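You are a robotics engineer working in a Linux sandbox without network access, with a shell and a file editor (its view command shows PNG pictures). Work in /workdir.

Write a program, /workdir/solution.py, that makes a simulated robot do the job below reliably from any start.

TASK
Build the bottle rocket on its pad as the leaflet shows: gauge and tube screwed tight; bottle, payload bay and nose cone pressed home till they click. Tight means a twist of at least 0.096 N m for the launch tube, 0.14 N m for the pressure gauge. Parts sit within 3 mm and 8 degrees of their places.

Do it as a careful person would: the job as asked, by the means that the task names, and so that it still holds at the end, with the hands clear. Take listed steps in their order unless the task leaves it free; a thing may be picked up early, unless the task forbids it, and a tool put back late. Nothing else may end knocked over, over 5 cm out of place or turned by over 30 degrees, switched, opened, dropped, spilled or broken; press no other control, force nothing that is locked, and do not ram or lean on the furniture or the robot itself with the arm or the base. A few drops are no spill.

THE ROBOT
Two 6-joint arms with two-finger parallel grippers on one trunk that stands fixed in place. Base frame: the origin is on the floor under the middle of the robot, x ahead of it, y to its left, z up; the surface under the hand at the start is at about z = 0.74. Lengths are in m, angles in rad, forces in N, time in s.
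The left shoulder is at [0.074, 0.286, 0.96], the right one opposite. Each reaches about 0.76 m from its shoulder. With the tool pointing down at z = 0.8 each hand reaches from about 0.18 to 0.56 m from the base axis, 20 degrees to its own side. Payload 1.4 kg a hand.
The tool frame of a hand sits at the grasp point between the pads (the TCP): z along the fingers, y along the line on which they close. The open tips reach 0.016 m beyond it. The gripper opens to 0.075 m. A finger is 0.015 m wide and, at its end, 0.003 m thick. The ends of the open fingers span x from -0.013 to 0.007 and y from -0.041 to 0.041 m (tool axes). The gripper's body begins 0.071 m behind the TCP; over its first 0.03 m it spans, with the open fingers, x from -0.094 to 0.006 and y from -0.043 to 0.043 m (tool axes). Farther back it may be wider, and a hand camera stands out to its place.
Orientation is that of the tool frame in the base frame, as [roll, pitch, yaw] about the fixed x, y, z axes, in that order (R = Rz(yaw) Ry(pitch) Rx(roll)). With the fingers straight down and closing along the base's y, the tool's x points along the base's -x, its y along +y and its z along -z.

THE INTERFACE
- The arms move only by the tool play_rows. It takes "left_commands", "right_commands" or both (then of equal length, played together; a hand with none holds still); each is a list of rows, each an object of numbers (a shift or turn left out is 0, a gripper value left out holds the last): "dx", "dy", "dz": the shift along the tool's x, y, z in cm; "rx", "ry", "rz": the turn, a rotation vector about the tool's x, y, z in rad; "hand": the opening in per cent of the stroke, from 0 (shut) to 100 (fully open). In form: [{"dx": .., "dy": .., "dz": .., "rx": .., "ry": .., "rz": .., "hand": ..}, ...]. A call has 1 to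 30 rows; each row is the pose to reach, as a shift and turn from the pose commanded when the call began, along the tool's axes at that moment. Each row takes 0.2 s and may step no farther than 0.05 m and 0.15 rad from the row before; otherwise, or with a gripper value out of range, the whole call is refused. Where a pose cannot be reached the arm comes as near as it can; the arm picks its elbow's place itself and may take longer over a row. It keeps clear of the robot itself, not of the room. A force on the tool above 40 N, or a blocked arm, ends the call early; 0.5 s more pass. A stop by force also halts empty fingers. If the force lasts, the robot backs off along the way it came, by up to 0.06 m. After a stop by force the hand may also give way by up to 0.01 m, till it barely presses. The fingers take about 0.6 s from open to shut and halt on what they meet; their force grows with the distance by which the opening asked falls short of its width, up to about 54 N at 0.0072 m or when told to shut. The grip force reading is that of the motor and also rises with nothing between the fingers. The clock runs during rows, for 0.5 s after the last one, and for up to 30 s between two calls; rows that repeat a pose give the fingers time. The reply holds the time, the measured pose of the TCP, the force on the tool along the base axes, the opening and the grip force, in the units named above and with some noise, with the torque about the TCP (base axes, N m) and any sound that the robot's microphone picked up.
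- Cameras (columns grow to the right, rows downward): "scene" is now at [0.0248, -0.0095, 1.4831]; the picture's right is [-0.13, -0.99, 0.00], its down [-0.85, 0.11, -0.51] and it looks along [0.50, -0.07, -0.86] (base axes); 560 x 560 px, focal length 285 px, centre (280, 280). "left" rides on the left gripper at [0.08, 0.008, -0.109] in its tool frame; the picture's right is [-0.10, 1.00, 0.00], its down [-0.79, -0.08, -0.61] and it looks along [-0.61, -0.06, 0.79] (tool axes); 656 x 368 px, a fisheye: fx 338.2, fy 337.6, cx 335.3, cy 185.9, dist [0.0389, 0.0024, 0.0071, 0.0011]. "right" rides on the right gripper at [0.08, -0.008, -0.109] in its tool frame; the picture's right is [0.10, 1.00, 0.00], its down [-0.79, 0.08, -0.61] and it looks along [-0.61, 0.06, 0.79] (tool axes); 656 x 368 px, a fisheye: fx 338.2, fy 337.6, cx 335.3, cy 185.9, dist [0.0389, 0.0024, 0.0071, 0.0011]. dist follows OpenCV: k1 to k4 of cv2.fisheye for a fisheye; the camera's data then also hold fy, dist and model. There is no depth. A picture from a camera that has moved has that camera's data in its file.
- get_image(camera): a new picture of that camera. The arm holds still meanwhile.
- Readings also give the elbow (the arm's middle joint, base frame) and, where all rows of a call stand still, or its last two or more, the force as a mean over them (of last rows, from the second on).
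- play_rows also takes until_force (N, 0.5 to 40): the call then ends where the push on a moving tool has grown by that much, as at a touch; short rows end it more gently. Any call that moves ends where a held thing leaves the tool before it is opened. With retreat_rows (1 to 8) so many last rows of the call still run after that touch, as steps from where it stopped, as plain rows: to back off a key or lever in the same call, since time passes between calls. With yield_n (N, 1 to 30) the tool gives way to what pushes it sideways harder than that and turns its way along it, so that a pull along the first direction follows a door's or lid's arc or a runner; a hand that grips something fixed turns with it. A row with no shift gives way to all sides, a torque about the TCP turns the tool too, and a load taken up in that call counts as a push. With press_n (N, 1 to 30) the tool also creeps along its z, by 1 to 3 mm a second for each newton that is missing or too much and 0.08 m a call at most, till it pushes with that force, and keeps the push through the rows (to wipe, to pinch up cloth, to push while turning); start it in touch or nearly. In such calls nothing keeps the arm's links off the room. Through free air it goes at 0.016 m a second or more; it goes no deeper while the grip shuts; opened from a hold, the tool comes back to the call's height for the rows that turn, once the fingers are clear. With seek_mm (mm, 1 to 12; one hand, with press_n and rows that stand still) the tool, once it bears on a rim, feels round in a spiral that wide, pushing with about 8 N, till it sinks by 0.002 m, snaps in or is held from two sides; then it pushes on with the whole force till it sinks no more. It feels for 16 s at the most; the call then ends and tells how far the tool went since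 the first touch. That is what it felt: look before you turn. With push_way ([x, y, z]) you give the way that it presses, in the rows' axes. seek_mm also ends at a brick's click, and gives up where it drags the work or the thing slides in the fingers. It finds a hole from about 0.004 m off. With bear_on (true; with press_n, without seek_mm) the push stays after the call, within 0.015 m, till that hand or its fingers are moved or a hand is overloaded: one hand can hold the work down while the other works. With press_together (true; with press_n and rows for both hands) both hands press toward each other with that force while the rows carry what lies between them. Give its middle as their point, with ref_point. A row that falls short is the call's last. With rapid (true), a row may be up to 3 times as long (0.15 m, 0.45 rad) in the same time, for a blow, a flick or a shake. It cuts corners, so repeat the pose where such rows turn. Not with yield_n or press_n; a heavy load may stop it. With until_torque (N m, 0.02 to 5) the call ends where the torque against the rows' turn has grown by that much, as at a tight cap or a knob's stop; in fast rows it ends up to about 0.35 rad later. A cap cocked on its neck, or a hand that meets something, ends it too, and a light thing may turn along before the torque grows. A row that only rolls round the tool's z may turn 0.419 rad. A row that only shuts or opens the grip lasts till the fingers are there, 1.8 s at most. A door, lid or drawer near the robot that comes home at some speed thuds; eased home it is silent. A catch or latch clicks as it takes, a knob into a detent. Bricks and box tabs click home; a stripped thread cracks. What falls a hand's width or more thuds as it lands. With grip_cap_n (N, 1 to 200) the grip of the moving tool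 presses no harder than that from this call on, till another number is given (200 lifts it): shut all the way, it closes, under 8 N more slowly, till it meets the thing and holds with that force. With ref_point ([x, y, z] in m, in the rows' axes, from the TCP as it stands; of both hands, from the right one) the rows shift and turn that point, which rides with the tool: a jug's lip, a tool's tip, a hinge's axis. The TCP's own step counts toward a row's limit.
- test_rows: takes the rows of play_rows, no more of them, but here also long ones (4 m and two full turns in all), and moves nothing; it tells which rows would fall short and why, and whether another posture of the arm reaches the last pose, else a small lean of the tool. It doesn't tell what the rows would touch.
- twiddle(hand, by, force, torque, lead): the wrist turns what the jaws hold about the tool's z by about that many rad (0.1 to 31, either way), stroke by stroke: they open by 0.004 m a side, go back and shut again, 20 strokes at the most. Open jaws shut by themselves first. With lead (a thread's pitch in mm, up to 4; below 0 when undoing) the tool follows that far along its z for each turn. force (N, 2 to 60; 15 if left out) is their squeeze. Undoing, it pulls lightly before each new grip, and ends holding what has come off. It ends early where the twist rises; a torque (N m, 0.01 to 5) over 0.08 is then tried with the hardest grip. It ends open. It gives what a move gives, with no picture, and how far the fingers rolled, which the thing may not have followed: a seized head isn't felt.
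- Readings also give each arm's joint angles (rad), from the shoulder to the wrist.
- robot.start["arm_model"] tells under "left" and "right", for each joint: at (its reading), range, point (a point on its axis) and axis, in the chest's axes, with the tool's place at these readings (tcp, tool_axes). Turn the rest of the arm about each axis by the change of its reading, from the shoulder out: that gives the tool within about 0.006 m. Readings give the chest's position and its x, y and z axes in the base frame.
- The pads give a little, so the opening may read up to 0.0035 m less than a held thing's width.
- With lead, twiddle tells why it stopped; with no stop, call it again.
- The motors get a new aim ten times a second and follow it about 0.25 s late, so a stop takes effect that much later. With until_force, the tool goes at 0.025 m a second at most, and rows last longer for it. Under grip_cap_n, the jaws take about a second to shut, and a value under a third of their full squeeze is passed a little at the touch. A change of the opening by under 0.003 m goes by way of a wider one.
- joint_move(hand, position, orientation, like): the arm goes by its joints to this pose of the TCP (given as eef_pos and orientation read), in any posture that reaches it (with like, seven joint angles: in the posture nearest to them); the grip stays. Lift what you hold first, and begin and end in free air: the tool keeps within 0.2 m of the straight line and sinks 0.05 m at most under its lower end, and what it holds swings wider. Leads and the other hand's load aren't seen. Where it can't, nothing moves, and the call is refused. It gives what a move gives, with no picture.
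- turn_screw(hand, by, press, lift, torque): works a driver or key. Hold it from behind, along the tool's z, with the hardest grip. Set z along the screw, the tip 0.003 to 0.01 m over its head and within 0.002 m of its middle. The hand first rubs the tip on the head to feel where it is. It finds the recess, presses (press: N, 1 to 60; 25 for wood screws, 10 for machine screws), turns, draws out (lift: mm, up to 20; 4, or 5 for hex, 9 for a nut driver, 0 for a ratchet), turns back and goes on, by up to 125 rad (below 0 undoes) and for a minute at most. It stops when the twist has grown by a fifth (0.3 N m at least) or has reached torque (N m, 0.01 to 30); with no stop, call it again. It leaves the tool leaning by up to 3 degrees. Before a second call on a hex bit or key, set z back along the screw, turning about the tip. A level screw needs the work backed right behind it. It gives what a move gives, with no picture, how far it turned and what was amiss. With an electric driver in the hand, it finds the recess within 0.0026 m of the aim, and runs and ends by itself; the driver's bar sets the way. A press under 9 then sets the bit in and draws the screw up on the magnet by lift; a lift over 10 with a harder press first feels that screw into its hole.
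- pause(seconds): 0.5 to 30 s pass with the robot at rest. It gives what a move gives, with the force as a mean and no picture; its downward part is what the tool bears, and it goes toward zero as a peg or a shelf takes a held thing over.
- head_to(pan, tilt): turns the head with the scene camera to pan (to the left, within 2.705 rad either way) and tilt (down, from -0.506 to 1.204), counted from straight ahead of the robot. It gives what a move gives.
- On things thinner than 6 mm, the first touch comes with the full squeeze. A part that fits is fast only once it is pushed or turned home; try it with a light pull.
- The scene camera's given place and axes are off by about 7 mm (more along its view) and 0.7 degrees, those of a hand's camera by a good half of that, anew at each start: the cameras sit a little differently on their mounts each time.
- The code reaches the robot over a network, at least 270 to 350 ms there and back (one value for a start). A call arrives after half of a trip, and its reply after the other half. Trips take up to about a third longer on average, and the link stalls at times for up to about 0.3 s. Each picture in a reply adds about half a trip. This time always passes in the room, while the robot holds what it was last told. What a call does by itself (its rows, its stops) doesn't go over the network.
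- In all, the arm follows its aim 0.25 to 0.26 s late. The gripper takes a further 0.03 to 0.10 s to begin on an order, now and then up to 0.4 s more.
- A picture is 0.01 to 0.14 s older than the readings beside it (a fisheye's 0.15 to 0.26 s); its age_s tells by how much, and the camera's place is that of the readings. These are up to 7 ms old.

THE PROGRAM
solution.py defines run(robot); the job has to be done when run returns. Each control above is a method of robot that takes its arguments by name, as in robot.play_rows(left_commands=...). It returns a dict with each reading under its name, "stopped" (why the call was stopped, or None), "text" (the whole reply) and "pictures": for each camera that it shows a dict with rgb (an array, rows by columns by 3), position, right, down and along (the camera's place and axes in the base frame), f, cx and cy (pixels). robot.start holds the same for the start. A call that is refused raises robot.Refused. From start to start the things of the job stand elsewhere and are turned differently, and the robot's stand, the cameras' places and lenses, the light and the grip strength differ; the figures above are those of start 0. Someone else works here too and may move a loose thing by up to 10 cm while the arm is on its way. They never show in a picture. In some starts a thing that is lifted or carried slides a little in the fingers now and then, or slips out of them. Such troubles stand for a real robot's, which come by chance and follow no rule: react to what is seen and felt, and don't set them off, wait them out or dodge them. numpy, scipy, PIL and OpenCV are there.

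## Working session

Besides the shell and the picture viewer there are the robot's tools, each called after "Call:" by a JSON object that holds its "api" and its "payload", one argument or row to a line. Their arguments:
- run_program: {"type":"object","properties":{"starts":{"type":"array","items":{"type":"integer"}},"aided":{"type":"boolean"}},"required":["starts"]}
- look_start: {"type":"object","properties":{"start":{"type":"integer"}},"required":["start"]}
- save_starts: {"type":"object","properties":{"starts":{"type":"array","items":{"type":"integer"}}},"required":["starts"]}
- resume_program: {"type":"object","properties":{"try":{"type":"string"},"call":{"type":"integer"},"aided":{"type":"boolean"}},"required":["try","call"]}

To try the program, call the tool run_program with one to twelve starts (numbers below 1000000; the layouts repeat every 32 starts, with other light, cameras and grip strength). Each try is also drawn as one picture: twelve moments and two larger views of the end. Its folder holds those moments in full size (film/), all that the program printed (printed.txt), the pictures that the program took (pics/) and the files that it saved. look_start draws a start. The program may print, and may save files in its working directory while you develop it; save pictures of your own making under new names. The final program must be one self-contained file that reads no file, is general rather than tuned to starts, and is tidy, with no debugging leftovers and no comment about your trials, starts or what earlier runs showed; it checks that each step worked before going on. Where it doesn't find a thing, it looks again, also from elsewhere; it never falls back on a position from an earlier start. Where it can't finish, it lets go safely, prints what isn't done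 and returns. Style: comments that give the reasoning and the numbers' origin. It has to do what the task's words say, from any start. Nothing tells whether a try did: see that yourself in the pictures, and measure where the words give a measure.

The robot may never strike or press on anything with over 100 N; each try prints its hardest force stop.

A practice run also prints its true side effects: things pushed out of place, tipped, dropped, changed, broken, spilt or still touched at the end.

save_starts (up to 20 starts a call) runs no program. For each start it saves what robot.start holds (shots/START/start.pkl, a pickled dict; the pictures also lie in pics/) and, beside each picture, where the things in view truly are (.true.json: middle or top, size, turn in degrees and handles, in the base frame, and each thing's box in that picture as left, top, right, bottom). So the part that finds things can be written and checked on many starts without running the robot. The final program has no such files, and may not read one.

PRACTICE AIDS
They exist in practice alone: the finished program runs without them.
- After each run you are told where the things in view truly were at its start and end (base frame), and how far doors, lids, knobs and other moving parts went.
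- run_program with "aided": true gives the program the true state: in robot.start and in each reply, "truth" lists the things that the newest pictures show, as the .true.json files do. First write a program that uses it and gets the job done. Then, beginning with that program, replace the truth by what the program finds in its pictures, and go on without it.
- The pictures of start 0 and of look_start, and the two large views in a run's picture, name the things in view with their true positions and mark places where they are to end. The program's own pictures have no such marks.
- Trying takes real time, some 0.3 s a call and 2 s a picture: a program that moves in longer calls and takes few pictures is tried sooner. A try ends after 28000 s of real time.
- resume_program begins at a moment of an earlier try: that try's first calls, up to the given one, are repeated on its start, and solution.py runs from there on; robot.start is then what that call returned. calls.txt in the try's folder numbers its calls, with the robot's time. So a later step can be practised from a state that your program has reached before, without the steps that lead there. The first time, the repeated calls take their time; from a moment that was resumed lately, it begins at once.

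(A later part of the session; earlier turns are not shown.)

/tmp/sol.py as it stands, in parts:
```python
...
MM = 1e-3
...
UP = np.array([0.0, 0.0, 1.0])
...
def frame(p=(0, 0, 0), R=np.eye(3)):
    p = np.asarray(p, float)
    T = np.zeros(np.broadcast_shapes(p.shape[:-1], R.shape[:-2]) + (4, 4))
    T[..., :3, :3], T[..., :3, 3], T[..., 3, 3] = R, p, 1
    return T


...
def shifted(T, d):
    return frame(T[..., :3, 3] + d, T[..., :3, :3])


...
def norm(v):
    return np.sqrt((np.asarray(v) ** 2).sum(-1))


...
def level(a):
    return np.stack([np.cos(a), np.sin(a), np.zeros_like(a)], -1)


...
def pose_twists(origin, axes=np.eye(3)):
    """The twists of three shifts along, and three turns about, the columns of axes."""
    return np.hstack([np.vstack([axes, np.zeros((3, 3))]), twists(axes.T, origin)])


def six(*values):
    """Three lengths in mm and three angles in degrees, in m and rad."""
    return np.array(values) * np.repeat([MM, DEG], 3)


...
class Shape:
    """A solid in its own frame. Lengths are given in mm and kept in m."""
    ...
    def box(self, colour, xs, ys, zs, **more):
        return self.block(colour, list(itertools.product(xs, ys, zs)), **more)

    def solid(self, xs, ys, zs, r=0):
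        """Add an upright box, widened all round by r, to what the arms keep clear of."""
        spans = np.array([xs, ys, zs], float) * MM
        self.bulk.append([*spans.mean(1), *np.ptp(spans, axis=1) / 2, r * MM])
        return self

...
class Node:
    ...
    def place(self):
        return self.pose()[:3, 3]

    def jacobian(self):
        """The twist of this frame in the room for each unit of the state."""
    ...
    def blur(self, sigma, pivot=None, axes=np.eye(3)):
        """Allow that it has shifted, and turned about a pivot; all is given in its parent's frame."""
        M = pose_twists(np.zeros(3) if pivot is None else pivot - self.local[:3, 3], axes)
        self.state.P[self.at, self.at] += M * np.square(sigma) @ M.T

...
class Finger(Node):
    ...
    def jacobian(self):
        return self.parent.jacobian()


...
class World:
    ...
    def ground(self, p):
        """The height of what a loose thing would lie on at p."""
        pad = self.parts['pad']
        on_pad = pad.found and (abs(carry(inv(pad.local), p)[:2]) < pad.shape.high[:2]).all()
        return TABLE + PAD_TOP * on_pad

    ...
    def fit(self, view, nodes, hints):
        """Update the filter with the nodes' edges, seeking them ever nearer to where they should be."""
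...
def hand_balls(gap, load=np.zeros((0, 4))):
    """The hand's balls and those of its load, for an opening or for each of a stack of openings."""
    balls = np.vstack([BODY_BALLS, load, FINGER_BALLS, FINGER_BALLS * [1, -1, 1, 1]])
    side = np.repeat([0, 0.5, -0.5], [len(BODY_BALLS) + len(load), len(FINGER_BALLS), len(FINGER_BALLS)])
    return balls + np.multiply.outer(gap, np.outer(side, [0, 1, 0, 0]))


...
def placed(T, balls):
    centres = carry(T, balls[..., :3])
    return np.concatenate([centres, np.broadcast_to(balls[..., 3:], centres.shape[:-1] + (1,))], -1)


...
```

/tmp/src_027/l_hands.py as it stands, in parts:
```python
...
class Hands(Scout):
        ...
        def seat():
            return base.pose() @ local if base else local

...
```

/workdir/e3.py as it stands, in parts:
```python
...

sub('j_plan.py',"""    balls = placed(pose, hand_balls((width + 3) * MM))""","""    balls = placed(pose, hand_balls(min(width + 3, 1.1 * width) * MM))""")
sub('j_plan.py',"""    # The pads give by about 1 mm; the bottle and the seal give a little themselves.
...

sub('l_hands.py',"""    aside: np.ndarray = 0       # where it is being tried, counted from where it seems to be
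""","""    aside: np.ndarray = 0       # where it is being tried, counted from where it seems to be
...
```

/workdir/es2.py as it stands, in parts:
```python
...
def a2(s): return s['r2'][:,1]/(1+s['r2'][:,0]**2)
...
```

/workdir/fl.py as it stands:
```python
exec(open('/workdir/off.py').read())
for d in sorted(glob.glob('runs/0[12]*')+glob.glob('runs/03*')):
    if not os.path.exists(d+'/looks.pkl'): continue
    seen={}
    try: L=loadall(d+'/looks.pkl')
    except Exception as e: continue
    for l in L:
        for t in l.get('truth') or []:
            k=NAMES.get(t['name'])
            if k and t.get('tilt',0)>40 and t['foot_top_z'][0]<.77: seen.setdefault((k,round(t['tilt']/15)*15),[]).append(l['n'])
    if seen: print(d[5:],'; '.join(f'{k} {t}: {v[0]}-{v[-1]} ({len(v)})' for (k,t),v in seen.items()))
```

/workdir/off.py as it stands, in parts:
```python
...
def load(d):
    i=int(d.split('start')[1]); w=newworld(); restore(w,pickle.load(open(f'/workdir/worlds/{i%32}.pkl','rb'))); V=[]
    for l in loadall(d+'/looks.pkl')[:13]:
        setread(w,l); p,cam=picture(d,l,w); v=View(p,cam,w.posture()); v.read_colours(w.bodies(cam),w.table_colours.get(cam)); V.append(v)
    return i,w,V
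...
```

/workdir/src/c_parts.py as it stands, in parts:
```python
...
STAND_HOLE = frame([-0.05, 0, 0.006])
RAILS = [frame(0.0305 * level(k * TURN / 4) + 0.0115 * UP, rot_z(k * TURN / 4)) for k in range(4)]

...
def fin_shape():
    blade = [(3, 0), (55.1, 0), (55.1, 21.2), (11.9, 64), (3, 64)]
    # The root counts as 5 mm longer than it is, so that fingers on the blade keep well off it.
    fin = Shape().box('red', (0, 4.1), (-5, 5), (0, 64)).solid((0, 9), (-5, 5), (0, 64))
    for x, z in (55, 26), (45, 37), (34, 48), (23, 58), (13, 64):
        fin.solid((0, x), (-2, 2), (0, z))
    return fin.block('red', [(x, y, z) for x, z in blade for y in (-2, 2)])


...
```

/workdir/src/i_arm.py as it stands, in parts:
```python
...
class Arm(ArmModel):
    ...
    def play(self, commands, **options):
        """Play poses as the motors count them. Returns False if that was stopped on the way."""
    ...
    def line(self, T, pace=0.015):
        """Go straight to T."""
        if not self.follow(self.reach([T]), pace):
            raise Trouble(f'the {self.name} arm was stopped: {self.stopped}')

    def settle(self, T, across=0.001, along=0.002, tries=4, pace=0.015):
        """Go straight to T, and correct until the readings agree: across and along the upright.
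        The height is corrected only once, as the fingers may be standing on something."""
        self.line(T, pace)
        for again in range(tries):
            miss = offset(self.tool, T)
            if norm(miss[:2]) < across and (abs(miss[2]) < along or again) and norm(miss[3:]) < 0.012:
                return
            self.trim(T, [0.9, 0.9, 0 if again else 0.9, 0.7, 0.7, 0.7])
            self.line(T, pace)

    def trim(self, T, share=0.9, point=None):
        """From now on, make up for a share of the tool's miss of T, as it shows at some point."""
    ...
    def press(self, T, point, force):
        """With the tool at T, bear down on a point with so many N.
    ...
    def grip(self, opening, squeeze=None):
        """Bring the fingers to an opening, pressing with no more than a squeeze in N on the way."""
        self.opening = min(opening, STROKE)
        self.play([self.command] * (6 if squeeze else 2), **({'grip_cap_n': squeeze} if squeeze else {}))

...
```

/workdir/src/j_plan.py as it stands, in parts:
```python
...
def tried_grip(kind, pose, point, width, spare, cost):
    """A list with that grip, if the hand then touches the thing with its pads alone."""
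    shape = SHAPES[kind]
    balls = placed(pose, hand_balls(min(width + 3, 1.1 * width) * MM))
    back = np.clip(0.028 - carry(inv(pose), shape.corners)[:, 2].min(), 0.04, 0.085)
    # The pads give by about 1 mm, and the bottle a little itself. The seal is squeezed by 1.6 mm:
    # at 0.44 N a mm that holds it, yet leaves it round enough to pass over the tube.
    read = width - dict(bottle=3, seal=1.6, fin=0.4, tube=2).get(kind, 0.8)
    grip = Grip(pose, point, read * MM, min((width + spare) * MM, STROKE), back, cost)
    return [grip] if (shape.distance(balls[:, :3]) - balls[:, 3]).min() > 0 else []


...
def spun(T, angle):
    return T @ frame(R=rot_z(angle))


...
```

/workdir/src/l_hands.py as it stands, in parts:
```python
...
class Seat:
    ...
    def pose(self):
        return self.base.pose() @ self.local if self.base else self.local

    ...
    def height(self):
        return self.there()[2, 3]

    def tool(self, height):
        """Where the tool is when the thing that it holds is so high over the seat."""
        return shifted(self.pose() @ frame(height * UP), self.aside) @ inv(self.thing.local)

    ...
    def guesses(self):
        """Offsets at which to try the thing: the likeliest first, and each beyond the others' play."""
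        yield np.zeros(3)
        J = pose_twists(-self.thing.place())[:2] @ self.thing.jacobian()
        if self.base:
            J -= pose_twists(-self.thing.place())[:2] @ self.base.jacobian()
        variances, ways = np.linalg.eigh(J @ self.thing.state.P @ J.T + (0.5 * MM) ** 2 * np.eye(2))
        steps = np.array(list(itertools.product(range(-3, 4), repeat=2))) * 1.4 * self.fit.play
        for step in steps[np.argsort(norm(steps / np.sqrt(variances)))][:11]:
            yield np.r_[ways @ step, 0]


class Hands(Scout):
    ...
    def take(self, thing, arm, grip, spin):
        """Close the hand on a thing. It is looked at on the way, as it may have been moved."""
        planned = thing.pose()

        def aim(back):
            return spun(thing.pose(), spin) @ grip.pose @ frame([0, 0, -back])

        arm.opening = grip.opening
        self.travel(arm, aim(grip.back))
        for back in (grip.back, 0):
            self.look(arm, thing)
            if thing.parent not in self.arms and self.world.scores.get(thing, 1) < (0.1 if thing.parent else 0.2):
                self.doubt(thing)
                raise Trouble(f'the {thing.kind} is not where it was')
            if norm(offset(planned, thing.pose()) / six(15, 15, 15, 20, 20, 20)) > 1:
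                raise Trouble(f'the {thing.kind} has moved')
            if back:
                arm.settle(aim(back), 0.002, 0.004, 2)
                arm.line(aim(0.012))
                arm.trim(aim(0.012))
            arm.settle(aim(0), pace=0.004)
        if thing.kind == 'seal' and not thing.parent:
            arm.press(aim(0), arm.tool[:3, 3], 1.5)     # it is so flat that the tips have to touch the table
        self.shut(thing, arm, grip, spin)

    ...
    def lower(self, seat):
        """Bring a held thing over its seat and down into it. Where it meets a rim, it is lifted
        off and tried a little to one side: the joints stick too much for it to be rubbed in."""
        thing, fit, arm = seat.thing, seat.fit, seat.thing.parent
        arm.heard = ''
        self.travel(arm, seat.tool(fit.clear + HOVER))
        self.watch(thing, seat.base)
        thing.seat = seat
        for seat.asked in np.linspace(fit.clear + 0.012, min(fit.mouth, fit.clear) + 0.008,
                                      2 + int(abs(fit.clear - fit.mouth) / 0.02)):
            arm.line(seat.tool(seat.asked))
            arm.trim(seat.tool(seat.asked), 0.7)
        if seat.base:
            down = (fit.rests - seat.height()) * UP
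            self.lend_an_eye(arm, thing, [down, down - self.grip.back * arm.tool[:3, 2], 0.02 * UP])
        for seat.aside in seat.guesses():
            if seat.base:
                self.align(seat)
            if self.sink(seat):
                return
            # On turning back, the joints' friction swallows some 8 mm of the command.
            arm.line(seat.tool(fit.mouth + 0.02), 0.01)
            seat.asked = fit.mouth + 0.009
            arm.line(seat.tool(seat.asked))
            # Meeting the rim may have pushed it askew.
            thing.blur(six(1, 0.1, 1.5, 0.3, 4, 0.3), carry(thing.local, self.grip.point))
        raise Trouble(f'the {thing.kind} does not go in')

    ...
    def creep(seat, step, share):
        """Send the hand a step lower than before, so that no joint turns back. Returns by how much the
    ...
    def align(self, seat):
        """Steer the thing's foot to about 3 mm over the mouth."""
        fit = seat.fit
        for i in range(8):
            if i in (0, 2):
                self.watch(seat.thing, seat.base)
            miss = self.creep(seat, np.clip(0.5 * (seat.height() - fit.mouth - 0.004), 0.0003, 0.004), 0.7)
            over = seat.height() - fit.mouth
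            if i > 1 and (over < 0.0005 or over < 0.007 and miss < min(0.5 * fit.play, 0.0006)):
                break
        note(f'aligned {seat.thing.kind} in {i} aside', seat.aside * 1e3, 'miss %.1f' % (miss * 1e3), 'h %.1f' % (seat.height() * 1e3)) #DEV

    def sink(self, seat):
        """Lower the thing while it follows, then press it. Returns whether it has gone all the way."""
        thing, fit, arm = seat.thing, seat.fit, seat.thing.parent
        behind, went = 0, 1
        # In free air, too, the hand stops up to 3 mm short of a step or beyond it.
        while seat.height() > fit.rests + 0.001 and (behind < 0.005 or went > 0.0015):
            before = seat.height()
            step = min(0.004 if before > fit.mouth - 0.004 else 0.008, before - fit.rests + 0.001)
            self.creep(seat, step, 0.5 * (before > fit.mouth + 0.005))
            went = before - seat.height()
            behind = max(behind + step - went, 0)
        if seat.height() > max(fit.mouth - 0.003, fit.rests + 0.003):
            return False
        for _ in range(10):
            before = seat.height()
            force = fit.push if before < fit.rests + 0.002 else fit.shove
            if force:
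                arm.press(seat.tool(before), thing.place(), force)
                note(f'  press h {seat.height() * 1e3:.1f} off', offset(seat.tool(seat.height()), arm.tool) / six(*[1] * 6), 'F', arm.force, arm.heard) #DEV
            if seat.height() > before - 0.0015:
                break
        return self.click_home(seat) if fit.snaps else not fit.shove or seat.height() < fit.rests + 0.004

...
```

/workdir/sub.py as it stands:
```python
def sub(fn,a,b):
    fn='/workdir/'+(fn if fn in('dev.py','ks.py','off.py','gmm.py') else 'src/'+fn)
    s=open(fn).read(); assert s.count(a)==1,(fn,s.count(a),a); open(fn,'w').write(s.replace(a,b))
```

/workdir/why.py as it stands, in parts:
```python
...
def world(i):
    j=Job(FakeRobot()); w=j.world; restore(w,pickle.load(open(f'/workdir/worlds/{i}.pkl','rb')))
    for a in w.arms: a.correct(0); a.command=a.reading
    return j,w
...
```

```bash
cd /workdir; cp -r src old/src_030; cat > e9.py <<'EOF'
from sub import sub
sub('c_parts.py','RAILS = [frame(0.0305 *','RAILS = [frame(0.03075 *')
sub('c_parts.py',"""    # The root counts as 5 mm longer than it is, so that fingers on the blade keep well off it.
    fin = Shape().box('red', (0, 4.1), (-5, 5), (0, 64)).solid((0, 9), (-5, 5), (0, 64))""",
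"""    # The root counts as 7 mm longer than it is, so that fingers on the blade keep well off it.
    fin = Shape().box('red', (0, 4.1), (-5, 5), (0, 64)).solid((0, 11.5), (-5, 5), (0, 64))""")
sub('i_arm.py',"""            self.trim(T, [0.9, 0.9, 0 if again else 0.9, 0.7, 0.7, 0.7])""",
"""            self.trim(T, [0.7, 0.7, 0, 0.7, 0.7, 0.7] if again else [0.9, 0.9, 0.9, 0.7, 0.7, 0.7])""")
sub('j_plan.py',"The seal is squeezed by 1.6 mm","The seal is squeezed by 1.9 mm")
sub('j_plan.py',"seal=1.6","seal=1.9")
sub('l_hands.py','''        """Offsets at which to try the thing: the likeliest first, and each beyond the others' play."""
        yield np.zeros(3)
        J = pose_twists(-self.thing.place())[:2] @ self.thing.jacobian()
        if self.base:
            J -= pose_twists(-self.thing.place())[:2] @ self.base.jacobian()
        variances, ways = np.linalg.eigh(J @ self.thing.state.P @ J.T + (0.5 * MM) ** 2 * np.eye(2))
        steps = np.array(list(itertools.product(range(-3, 4), repeat=2))) * 1.4 * self.fit.play
        for step in steps[np.argsort(norm(steps / np.sqrt(variances)))][:11]:
            yield np.r_[ways @ step, 0]
''','''        """Offsets at which to try the thing: a sunflower spiral, whose points lie evenly a play apart."""
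        return [0.75 * self.fit.play * math.sqrt(k) * level(2.4 * k) for k in range(12)]
''')
sub('l_hands.py','''        def aim(back):
            return spun(thing.pose(), spin) @ grip.pose @ frame([0, 0, -back])

        arm.opening = grip.opening
''','''        def aim(back, up=0):
            return shifted(spun(thing.pose(), spin) @ grip.pose @ frame([0, 0, -back]), up * UP)

        # Fingers that stand on the table can't be steered, so the hand is brought in line above it.
        balls = placed(aim(0), hand_balls(grip.opening))
        over = max(self.world.ground(thing.place()) + 0.0045 - (balls[:, 2] - balls[:, 3]).min(), 0)
        arm.opening = grip.opening
''')
sub('l_hands.py','''                arm.line(aim(0.012))
                arm.trim(aim(0.012))
            arm.settle(aim(0), pace=0.004)
        if thing.kind == 'seal' and not thing.parent:
            arm.press(aim(0), arm.tool[:3, 3], 1.5)     # it is so flat that the tips have to touch the table
''','''                arm.line(aim(0.012, over))
                arm.trim(aim(0.012, over))
            arm.settle(aim(0, over), pace=0.004)
        if over > 0.001:
            arm.line(aim(0, -over / 2), 0.004)
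''')
sub('l_hands.py','''            if self.sink(seat):
                return
''','''            sunk = self.sink(seat)
            if seat.base and seat.base.built:
                seat.base.blur(six(0.7, 0.7, 0.2, 0.3, 0.3, 4))     # rubbing may have dragged it round
            if sunk:
                return
''')
sub('l_hands.py',"miss < min(0.5 * fit.play, 0.0006))","miss < max(0.5 * fit.play, 0.0008))")
sub('l_hands.py','''        behind, went = 0, 1
        # In free air, too, the hand stops up to 3 mm short of a step or beyond it.
        while seat.height() > fit.rests + 0.001 and (behind < 0.005 or went > 0.0015):
            before = seat.height()
            step = min(0.004 if before > fit.mouth - 0.004 else 0.008, before - fit.rests + 0.001)
            self.creep(seat, step, 0.5 * (before > fit.mouth + 0.005))
            went = before - seat.height()
            behind = max(behind + step - went, 0)
''','''        behind, stuck = 0, False
        while seat.height() > fit.rests + 0.001 and not stuck:
            # Each step lands some 0.5 mm to one side, so short ones give a close fit several chances.
            before = seat.height()
            step = min(2.5 * fit.play, 0.004) if abs(before - fit.mouth) < 0.004 else 0.008 if before < fit.mouth else 0.004
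            step = min(step, before - fit.rests + 0.001)
            if self.creep(seat, step, 0.5 * (before > fit.mouth - 0.001)) > 0.0045 and seat.base:
                return False        # it is sliding down the outside
            # In free air, too, the hand stops up to 3 mm short of a step or beyond it.
            went = before - seat.height()
            behind = max(behind + step - went, 0)
            stuck = behind > 0.0055 and went < 0.4 * step
''')
EOF
python3 e9.py; sed -n '/def sink/,/def click_home/p' src/l_hands.py; cat ms.py
```

```text
    def sink(self, seat):
        """Lower the thing while it follows, then press it. Returns whether it has gone all the way."""
        thing, fit, arm = seat.thing, seat.fit, seat.thing.parent
        behind, stuck = 0, False
        while seat.height() > fit.rests + 0.001 and not stuck:
            # Each step lands some 0.5 mm to one side, so short ones give a close fit several chances.
            before = seat.height()
            step = min(2.5 * fit.play, 0.004) if abs(before - fit.mouth) < 0.004 else 0.008 if before < fit.mouth else 0.004
            step = min(step, before - fit.rests + 0.001)
            if self.creep(seat, step, 0.5 * (before > fit.mouth - 0.001)) > 0.0045 and seat.base:
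                return False        # it is sliding down the outside
            # In free air, too, the hand stops up to 3 mm short of a step or beyond it.
            went = before - seat.height()
            behind = max(behind + step - went, 0)
            stuck = behind > 0.0055 and went < 0.4 * step
        if seat.height() > max(fit.mouth - 0.003, fit.rests + 0.003):
            return False
        for _ in range(10):
            before = seat.height()
            force = fit.push if before < fit.rests + 0.002 else fit.shove
            if force:
                arm.press(seat.tool(before), thing.place(), force)
                note(f'  press h {seat.height() * 1e3:.1f} off', offset(seat.tool(seat.height()), arm.tool) / six(*[1] * 6), 'F', arm.force, arm.heard) #DEV
            if seat.height() > before - 0.0015:
                break
        return self.click_home(seat) if fit.snaps else not fit.shove or seat.height() < fit.rests + 0.004

    def click_home(self, seat):
import re,glob,math,collections
S=collections.defaultdict(list)
for d in sorted(glob.glob('runs/030*')):
    cur=None
    for l in open(d+'/log.txt'):
        m=re.match(r'\[(\d+)\] aligned (\w+)',l)
        if m: cur=[m[2],d[14:],m[1],[]]; S[m[2]].append(cur); continue
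        m=re.match(r'\[(\d+)\]   (to [\d.-]+|press) h ([\d.-]+) off \[ *([\d.-]+) +([\d.-]+)',l)
        if m and cur: cur[3].append((m[2][0],float(m[3]),math.hypot(float(m[4]),float(m[5]))))
        elif 'look' in l: cur=None
for k,v in S.items():
    for c in v:
        if k!='fin' or c[3] and c[3][-1][1]<30: print(k,c[1],c[2],' '.join(f"{'P' if a=='p' else ''}{h:.0f}/{m:.1f}" for a,h,m in c[3]))
```

```bash
cd /workdir; export OMP_NUM_THREADS=1 OPENBLAS_NUM_THREADS=1; python3 fl.py; grep -l "no longer" runs/*/log.txt | while read f; do echo $f; grep -n "no longer\|thud\|left the\|leaves" $f | cut -c1-200 | head -6; done
```

```text
026_start4 tube 90: 406-410 (3)
028_start0 gauge 180: 51-56 (3)
028_start4 seal 135: 284-284 (1); seal 180: 287-414 (48)
028_start7 tube 75: 304-317 (8)
029_start3 seal 180: 260-283 (9); bottle 75: 1225-1259 (14)
030_start12 fin 90: 829-1009 (47)
030_start8 seal 180: 251-268 (6)
runs/030_start12/log.txt
902:[1200]   >> heard: thud
903:[1201] TROUBLE the bay is no longer between the fingers
runs/030_start2/log.txt
166:[259] TROUBLE the seal is no longer between the fingers
runs/030_start8/log.txt
154:[250]   >> heard: thud
156:[253] TROUBLE the seal is no longer between the fingers
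```

```bash
cd /workdir; grep -c "" runs/02[6-9]*/calls.txt runs/030*/calls.txt | tr '\n' ' '; echo; ls runs/030_start4; for f in runs/02[6-9]*/printed.txt runs/02[89]*/log.txt runs/030*/log.txt; do n=$(grep -c "thud\|left the tool\|no longer\|slipped" $f); [ "$n" != 0 ] && echo "$f: $(grep "thud\|left the tool\|no longer\|slipped" $f | cut -c1-160 | head -4 | tr '\n' ';')"; done 2>/dev/null; sed -n '/^\[70[0-9]\]/,/^\[76[0-9]\]/p' runs/030_start4/log.txt | cut -c1-150 | head -50
```

```text
runs/026_start4/calls.txt:410 runs/027_start4/calls.txt:180 runs/027_start9/calls.txt:1295 runs/028_start0/calls.txt:56 runs/028_start2/calls.txt:3030 runs/028_start4/calls.txt:414 runs/028_start7/calls.txt:335 runs/029_start2/calls.txt:573 runs/029_start3/calls.txt:1264 runs/029_start6/calls.txt:509 runs/029_start7/calls.txt:341 runs/029_start8/calls.txt:550 runs/030_start12/calls.txt:1253 runs/030_start2/calls.txt:495 runs/030_start3/calls.txt:1026 runs/030_start4/calls.txt:895 runs/030_start8/calls.txt:895 
calls.txt
film
film.png
log.txt
looks.pkl
marks.pkl
moves.pkl
pics
printed.txt
solution.py
runs/028_start0/printed.txt:    [48] stopped in row 11 (left hand): the held thing left the tool; the commanded pose is now the measured one;[48] TROUBLE the left arm was stopped: stopped in row 11 (left hand): the held thing left the tool; the commanded pose is now the measured one;
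runs/029_start2/log.txt: [274]   >> stopped in row 4 (left hand): the held thing left the tool; the commanded pose is now the measured one;[274] TROUBLE the left arm was stopped: stopped in row 4 (left hand): the held thing left the tool; the commanded pose is now the measured one;
runs/029_start3/log.txt: [257]   >> heard: thud;[311]   >> stopped in row 4 (left hand): the held thing left the tool; the commanded pose is now the measured one;[311] TROUBLE the left arm was stopped: stopped in row 4 (left hand): the held thing left the tool; the commanded pose is now the measured one;[1222]   >> heard: thud;
runs/029_start6/log.txt: [439]   >> stopped in row 3 (left hand): the held thing left the tool; the commanded pose is now the measured one;[439] TROUBLE the left arm was stopped: stopped in row 3 (left hand): the held thing left the tool; the commanded pose is now the measured one;[443]   >> stopped in row 3 (left hand): the held thing left the tool; the commanded pose is now the measured one;[443] TROUBLE the left arm was stopped: stopped in row 3 (left hand): the held thing left the tool; the commanded pose is now the measured one;
runs/029_start7/log.txt: [310]   >> stopped in row 4 (right hand): the held thing left the tool; the commanded pose is now the measured one;[310] TROUBLE the right arm was stopped: stopped in row 4 (right hand): the held thing left the tool; the commanded pose is now the measured one;
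runs/029_start8/log.txt: [296]   >> stopped in row 4 (right hand): the held thing left the tool; the commanded pose is now the measured one;[296] TROUBLE the right arm was stopped: stopped in row 4 (right hand): the held thing left the tool; the commanded pose is now the measured one;
runs/030_start12/log.txt: [1200]   >> heard: thud;[1201] TROUBLE the bay is no longer between the fingers;
runs/030_start2/log.txt: [259] TROUBLE the seal is no longer between the fingers;
runs/030_start3/log.txt: [338]   >> stopped in row 3 (right hand): the held thing left the tool; the commanded pose is now the measured one;[338] TROUBLE the right arm was stopped: stopped in row 3 (right hand): the held thing left the tool; the commanded pose is now the measured one;
runs/030_start8/log.txt: [250]   >> heard: thud;[253] TROUBLE the seal is no longer between the fingers;
[700]   to 19.1 h 21.2 off [ 0.3 -0.4] [-0.5 -0.5  0.1] F [-2.6  1.8 -0.5] 
[701]   to 11.1 h 14.0 off [ 0.4 -1.9] [-0.7 -0.7  0.1] F [-1.6  0.9  0.4] 
[702]   to 3.1 h 5.9 off [ 1.2 -2.4] [-0.7 -0.8  0.1] F [ 2.2 -1.2  0.6] 
[703]   to -3.7 h 0.7 off [ 1.9 -2. ] [-0.8 -0.7  0.1] F [ 1.5 -0.8  1.5] 
[704]   >> heard: snap
[704]   press h -0.7 off [ 0.2 -0.1 -0.1 -0.9 -0.5  0.2] F [-0.7  0.3  3.8] snap
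[708] look l | bottle 0.85 e[-6.2  0.8 -0.7] t2/0
[709] look r | bottle 0.82 e[-6.9  1.3  0.6] t1/0
[709] home? bottle [-0.7 -0.5  0.7] lean 1.0 score 0.85
[709] mark
[709] === bay
[709] leg 2.6 right tilt 30 goal
[712] look r | bay 0.03 e[-48.4 -29.1   0.4] t0/0
[712] TROUBLE the bay is not where it was
[712] === bay
[712] === seek bay
[718]   find bay [(0.73, [0.6, -0.19]), (0.66, [0.61, -0.16]), (0.69, [0.62, -0.18]), (0.42, [0.77, -0.67])] None
[718] leg 6.4 right tilt 90 goal
[720] look r | bay 0.67 e[-11.7   4.9  12.6] t98/0
[726] look r | bay 0.60 e[-11.6   4.9  12.5] t98/0
[731] gap 4.5
[733] TROUBLE the bay is not well between the fingers
[733] === bay
[733] === seek bay
[739]   find bay [(0.68, [0.62, -0.18]), (0.72, [0.63, -0.19]), (0.68, [0.61, -0.2]), (0.41, [0.81, -0.69]), (0.33, [0.77, -0.67])] None
[739] leg 8.3 right tilt 135 air
[741] look r | bay 0.23 e[-6.5  1.1  0.3] t180/0
[749] look r | bay 0.18 e[-6.2  1.1  0.3] t180/0
[749] TROUBLE the bay is not where it was
[749] === bay
[749] === seek bay
[755]   find bay [(0.65, [0.62, -0.24]), (0.68, [0.65, -0.22]), (0.64, [0.62, -0.23]), (0.39, [0.77, -0.67])] None
[755] leg 3.3 right tilt 30 goal
[757] look r | bay 0.52 e[-2.   1.   0.3] t0/0
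[761] look r | bay 0.47 e[-2.   1.1  0.3] t0/0
```

```bash
cd /workdir; cat >> es2.py <<'EOF'
def t4(s): a=a2(s); return (a[0]-a[1:3].mean(0)).sum()*s['apart']
def t5(s): a=a2(s); return (a[0]-.5*a[1:3].mean(0)-.06).sum()*s['apart']
if sys.argv[1]=='x':
  for f in(t4,t5):
    print(f.__name__)
    for k in dict.fromkeys(r['k'] for r in R):
        A=[r for r in R if r['k']==k and r['ok'] and r['sup']]
        print(' ',k.ljust(8),*[x for n in('flip','lying') for x in(n,np.sort([f(r[n])/max(f(r['sup']),1) for r in A if r.get(n)])[-7:])])
  for k in('bay','tube'):
    m=lambda s:(a2(s)[0]-.1).mean()
    A=[r for r in R if r['k']==k and r['sup']]
    print(k,'right',np.sort([m(r['sup']) for r in A if r['ok']])[:12],'wrong',np.sort([m(r['sup']) for r in A if not r['ok']])[-8:],'moved',np.sort([m(r['moved']) for r in A if r.get('moved')])[-8:])
EOF
python3 es2.py x | grep -v "flip \[\] lying \[\]"
```

```text
t1
  gauge    flip [0.2  0.21 0.24 0.26 0.27 0.32 0.42] lying [0.39 0.41 0.42 0.48 0.56 0.62 0.63]
  collar   flip [0.18 0.18 0.19 0.2  0.2  0.22 0.6 ] lying [0.11 0.12 0.14 0.21 0.23 0.26 0.26]
  can      flip [1.   1.1  1.11 1.27 1.65 2.05 2.19] lying [0.24 0.32 0.39 0.45 0.56 0.81 1.45]
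  fin      flip [] lying [0.02 1.   1.01]
  bottle   flip [0.07 0.08 0.08 0.09 0.09 0.09 0.11] lying [0.03 0.04 0.05 0.06 0.08 0.16 0.17]
  bay      flip [0.19 0.25 0.28 0.3  0.37 0.43 0.48] lying [-0.01  0.04  0.05  0.09  0.12  0.24  0.25]
  ballast  flip [0.83 0.9  0.94 0.97 0.98 1.06] lying [0.03 0.04 0.05 0.07 0.12 0.14]
  chute    flip [] lying [0.05 0.12 0.13 0.16 0.21 0.29]
  nose     flip [] lying [-0.06 -0.01  0.01  0.02  0.1   0.26  0.39]
t2
  gauge    flip [-0.07 -0.02  0.06  0.12  0.18  0.2   0.33] lying [0.03 0.03 0.2  0.21 0.37 0.37 0.41]
  collar   flip [-0.05 -0.05  0.01  0.09  0.1   0.11  0.21] lying [-0.26 -0.26 -0.26 -0.24 -0.2  -0.19 -0.07]
  can      flip [  0.91   1.     1.06   1.22   1.64  16.13 184.32] lying [-0.75 -0.62 -0.61 -0.35 -0.26 -0.11  0.44]
  fin      flip [] lying [-0.17  0.99  1.05]
  bottle   flip [-0.01  0.    0.02  0.06  0.07  0.07  0.14] lying [-0.2  -0.19 -0.13 -0.13 -0.11 -0.1  -0.04]
  bay      flip [-0.2  -0.07  0.02  0.07  0.08  0.11  0.15] lying [-0.36 -0.26 -0.25 -0.22 -0.14 -0.1  -0.07]
  ballast  flip [0.82 0.85 1.05 1.13 1.21 1.21] lying [-0.37 -0.29 -0.29 -0.29 -0.28 -0.15]
  chute    flip [] lying [-0.3  -0.13 -0.11 -0.09 -0.06  0.12]
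  nose     flip [] lying [-0.23 -0.21 -0.2  -0.16 -0.05 -0.01  0.18]
t3
  gauge    flip [0.42 0.59 0.64 0.66 0.78 1.07 2.74] lying [0.25 0.35 0.46 0.5  0.55 0.95 1.46]
  collar   flip [0.17 0.19 0.22 0.29 0.39 0.4  1.32] lying [0.1  0.1  0.11 0.12 0.12 0.13 0.2 ]
  can      flip [  0.98   1.03   1.15   1.21   1.29   4.38 355.43] lying [-0.19 -0.04 -0.04  0.09  0.22  0.24  0.73]
  fin      flip [] lying [0.06 0.99 0.99]
  bottle   flip [0.43 0.46 0.51 0.53 0.64 0.84 1.04] lying [-0.01  0.03  0.04  0.1   0.1   0.11  0.29]
  bay      flip [0.11 0.14 0.16 0.22 0.23 0.36 0.38] lying [-0.04 -0.02  0.04  0.12  0.12  0.18  0.23]
  ballast  flip [0.78 0.9  1.05 1.08 1.36 1.48] lying [-0.25 -0.07  0.17  0.29  0.36  0.47]
  chute    flip [] lying [0.06 0.1  0.15 0.16 0.32 2.1 ]
  nose     flip [] lying [-0.41 -0.37 -0.27 -0.19 -0.03  0.15  0.21]
t4
  gauge    flip [0.25 0.27 0.28 0.32 0.32 0.33 0.44] lying [0.38 0.39 0.49 0.5  0.65 0.67 0.7 ]
  collar   flip [0.11 0.13 0.14 0.14 0.14 0.22 0.56] lying [0.06 0.07 0.08 0.12 0.14 0.15 0.16]
  can      flip [ 1.06  1.09  1.1   1.22  1.81  2.65 26.  ] lying [ 0.17  0.17  0.28  0.44  0.64  2.46 11.75]
  fin      flip [] lying [-0.    1.    1.03]
  bottle   flip [0.05 0.06 0.07 0.07 0.07 0.07 0.09] lying [0.05 0.06 0.06 0.07 0.08 0.14 0.15]
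  bay      flip [ 0.21  0.21  0.25  0.3   0.34  0.45 10.72] lying [0.04 0.05 0.1  0.1  0.13 0.13 0.21]
  ballast  flip [0.84 0.85 0.95 1.   1.01 1.13] lying [-0.   -0.    0.05  0.05  0.08  0.16]
  chute    flip [] lying [0.04 0.09 0.14 0.16 0.18 0.26]
  nose     flip [] lying [0.01 0.04 0.07 0.08 0.17 0.3  0.43]
t5
  gauge    flip [0.18 0.21 0.23 0.25 0.26 0.3  0.41] lying [0.37 0.38 0.44 0.48 0.58 0.64 0.65]
  collar   flip [0.13 0.14 0.14 0.14 0.15 0.2  0.57] lying [0.06 0.08 0.08 0.14 0.17 0.18 0.19]
  can      flip [1.02 1.1  1.1  1.26 1.76 2.54 4.44] lying [0.15 0.23 0.31 0.47 0.47 1.68 2.23]
  fin      flip [] lying [-0.    1.01  1.02]
  bottle   flip [0.04 0.05 0.05 0.06 0.06 0.06 0.06] lying [0.02 0.03 0.03 0.05 0.06 0.14 0.14]
  bay      flip [0.19 0.23 0.24 0.29 0.34 0.45 1.9 ] lying [-0.01  0.03  0.05  0.07  0.11  0.15  0.21]
  ballast  flip [0.85 0.87 0.97 0.98 1.01 1.11] lying [-0.01  0.    0.01  0.02  0.03  0.14]
  chute    flip [] lying [0.05 0.06 0.12 0.12 0.18 0.26]
  nose     flip [] lying [-0.02 -0.    0.03  0.03  0.12  0.25  0.4 ]
bay right [0.04 0.16 0.18 0.19 0.19 0.21 0.21 0.21 0.22 0.22 0.22 0.22] wrong [0.02 0.02 0.03 0.04 0.04 0.05 0.06 0.07] moved [-0.02 -0.02 -0.02 -0.01  0.    0.01  0.01  0.05]
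tube right [0.04 0.06 0.09 0.11 0.19 0.2  0.22 0.22 0.23 0.23 0.23 0.24] wrong [] moved []
```

```bash
cd /workdir; cat ov.py raw.py sh.py; python3 - <<'EOF'
import pickle,glob,numpy as np
R=sum([pickle.load(open(f,'rb')) for f in glob.glob('es_*.pkl')],[])
def a2(s): return s['r2'][:,1]/(1+s['r2'][:,0]**2)
def t1(s): return (a2(s)[0]-.1).sum()*s['apart']
for r in R:
    if r['k'] in('can','ballast') and r.get('flip'): print(r['k'],r['r'],r['n'],round(r['scale']),*[(round(t1(r[k])),len(r[k]['contrast']),r[k]['contrast'].sum()) for k in('sup','flip')])
EOF
```

```text
# overlay crops centred on a thing: ov.py kind half zoom cols RUN:n,n ...
exec(open('/workdir/off.py').read())
kind,half,zoom,cols=sys.argv[1],int(sys.argv[2]),float(sys.argv[3]),int(sys.argv[4]); ims=[]
for a in sys.argv[5:]:
    r,ns=a.split(':'); d=rundir(r); L={l['n']:l for l in loadall(d+'/looks.pkl')}
    for n in map(int,ns.split(',')):
        w,v=replay(d,L[n]); t=w.parts[kind] if kind in w.parts else w.state.members[L[n]['focus'][0]]
        u=v.project(t.middle()); im=cv2.getRectSubPix(overlay(w,v,zoom,gamma=.7),(int(2*half*zoom),)*2,tuple(map(float,u*zoom)))
        cv2.putText(im,f'{r[-2:]}:{n}',(4,16),0,.55,(0,255,0),2); ims.append(im)
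ims+=[ims[0]*0]*(-len(ims)%cols)
cv2.imwrite('v/a.png',np.vstack([np.hstack(ims[k:k+cols]) for k in range(0,len(ims),cols)]))
# raw crops centred on a thing: raw.py kind half zoom cols RUN:n,n ...
exec(open('/workdir/off.py').read())
kind,half,zoom,cols=sys.argv[1],int(sys.argv[2]),float(sys.argv[3]),int(sys.argv[4]); ims=[]
for a in sys.argv[5:]:
    r,ns=a.split(':'); d=rundir(r); L={l['n']:l for l in loadall(d+'/looks.pkl')}
    for n in map(int,ns.split(',')):
        w=newworld(); restore(w,L[n]['world']); p,cam=picture(d,L[n],w); v=View(p,cam,w.posture())
        t=w.parts[kind] if kind in w.parts else w.state.members[L[n]['focus'][0]]
        u=v.project(t.middle()); im=cv2.getRectSubPix(p['rgb'][:,:,::-1].copy(),(2*half,2*half),tuple(map(float,u)))
        im=cv2.resize((255*(im/255.)**.7).astype(np.uint8),None,fx=zoom,fy=zoom,interpolation=cv2.INTER_CUBIC); cv2.putText(im,f'{r[-2:]}:{n}',(4,16),0,.55,(0,255,0),2); ims.append(im)
ims+=[ims[0]*0]*(-len(ims)%cols)
cv2.imwrite('v/a.png',np.vstack([np.hstack(ims[k:k+cols]) for k in range(0,len(ims),cols)]))
exec(open('/workdir/off.py').read())
a=sys.argv; o=dict(x.split('=') for x in a[3:])
show(a[1],[int(x) for x in a[2].split(',')],cols=int(o.get('cols',2)),zoom=float(o.get('zoom',1)),crop=eval(o.get('crop','None')))
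can 030_start12 329 1704 (128, 171, np.int64(57)) (280, 180, np.int64(55))
can 030_start12 335 2188 (298, 175, np.int64(56)) (272, 189, np.int64(55))
can 030_start8 339 1683 (75, 150, np.int64(48)) (153, 194, np.int64(52))
can 030_start8 345 2209 (49, 157, np.int64(44)) (62, 189, np.int64(48))
ballast 030_start8 791 1776 (129, 252, np.int64(127)) (107, 172, np.int64(137))
ballast 030_start8 796 2176 (89, 309, np.int64(155)) (80, 211, np.int64(168))
can 029_start3 513 1655 (323, 182, np.int64(51)) (323, 197, np.int64(56))
can 029_start3 520 2222 (257, 173, np.int64(46)) (286, 203, np.int64(52))
can 030_start3 409 1686 (292, 177, np.int64(51)) (323, 197, np.int64(56))
can 030_start3 415 2221 (177, 173, np.int64(46)) (292, 210, np.int64(53))
ballast 030_start3 906 1764 (118, 258, np.int64(128)) (110, 169, np.int64(133))
ballast 030_start3 912 2220 (90, 283, np.int64(145)) (95, 197, np.int64(151))
can 030_start4 343 1765 (313, 152, np.int64(77)) (274, 128, np.int64(74))
can 030_start4 349 2175 (308, 181, np.int64(73)) (259, 166, np.int64(66))
ballast 030_start4 792 1827 (101, 267, np.int64(130)) (99, 175, np.int64(139))
ballast 030_start4 796 2287 (87, 334, np.int64(164)) (84, 220, np.int64(173))
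```

```bash
cd /workdir; export OMP_NUM_THREADS=1 OPENBLAS_NUM_THREADS=1; python3 ov.py can 130 1.5 4 030_start12:329,335 030_start8:339,345 ; cp v/a.png v/b.png; python3 raw.py ballast 80 2.4 4 030_start8:791,796 030_start3:906,912; python3 -c "
import cv2,numpy as np
a,b=cv2.imread('v/b.png'),cv2.imread('v/a.png'); b=cv2.resize(b,(a.shape[1],a.shape[0])); cv2.imwrite('v/a.png',np.vstack([a,b]))"
```

```text
(no output)
```

View /workdir/v/a.png

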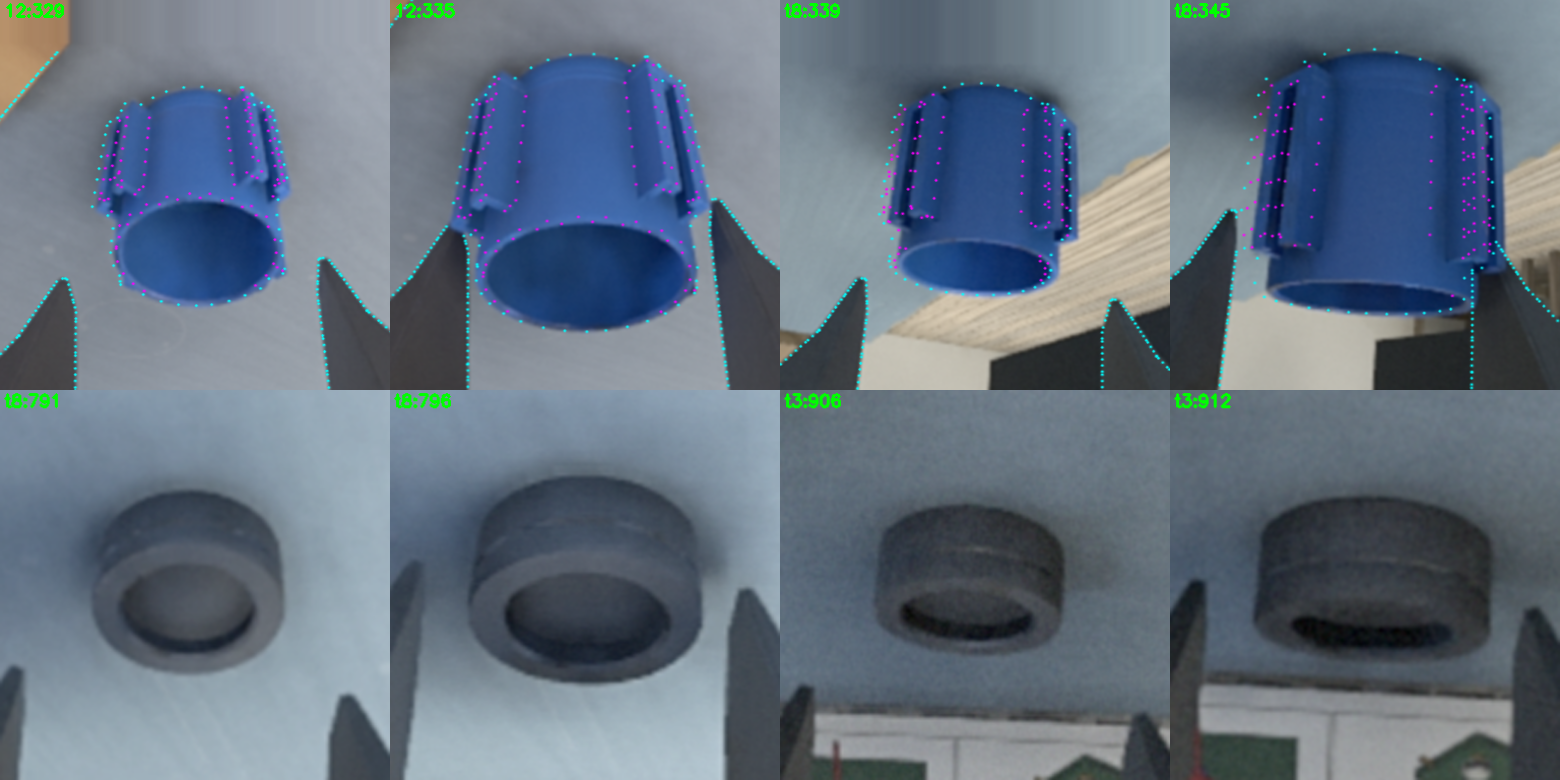

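```bash
cd /workdir; export OMP_NUM_THREADS=1 OPENBLAS_NUM_THREADS=1; python3 ov.py ballast 62 4 3 030_start8:791,796 030_start3:906,912 030_start4:792,796
```

```text
(no output)
```

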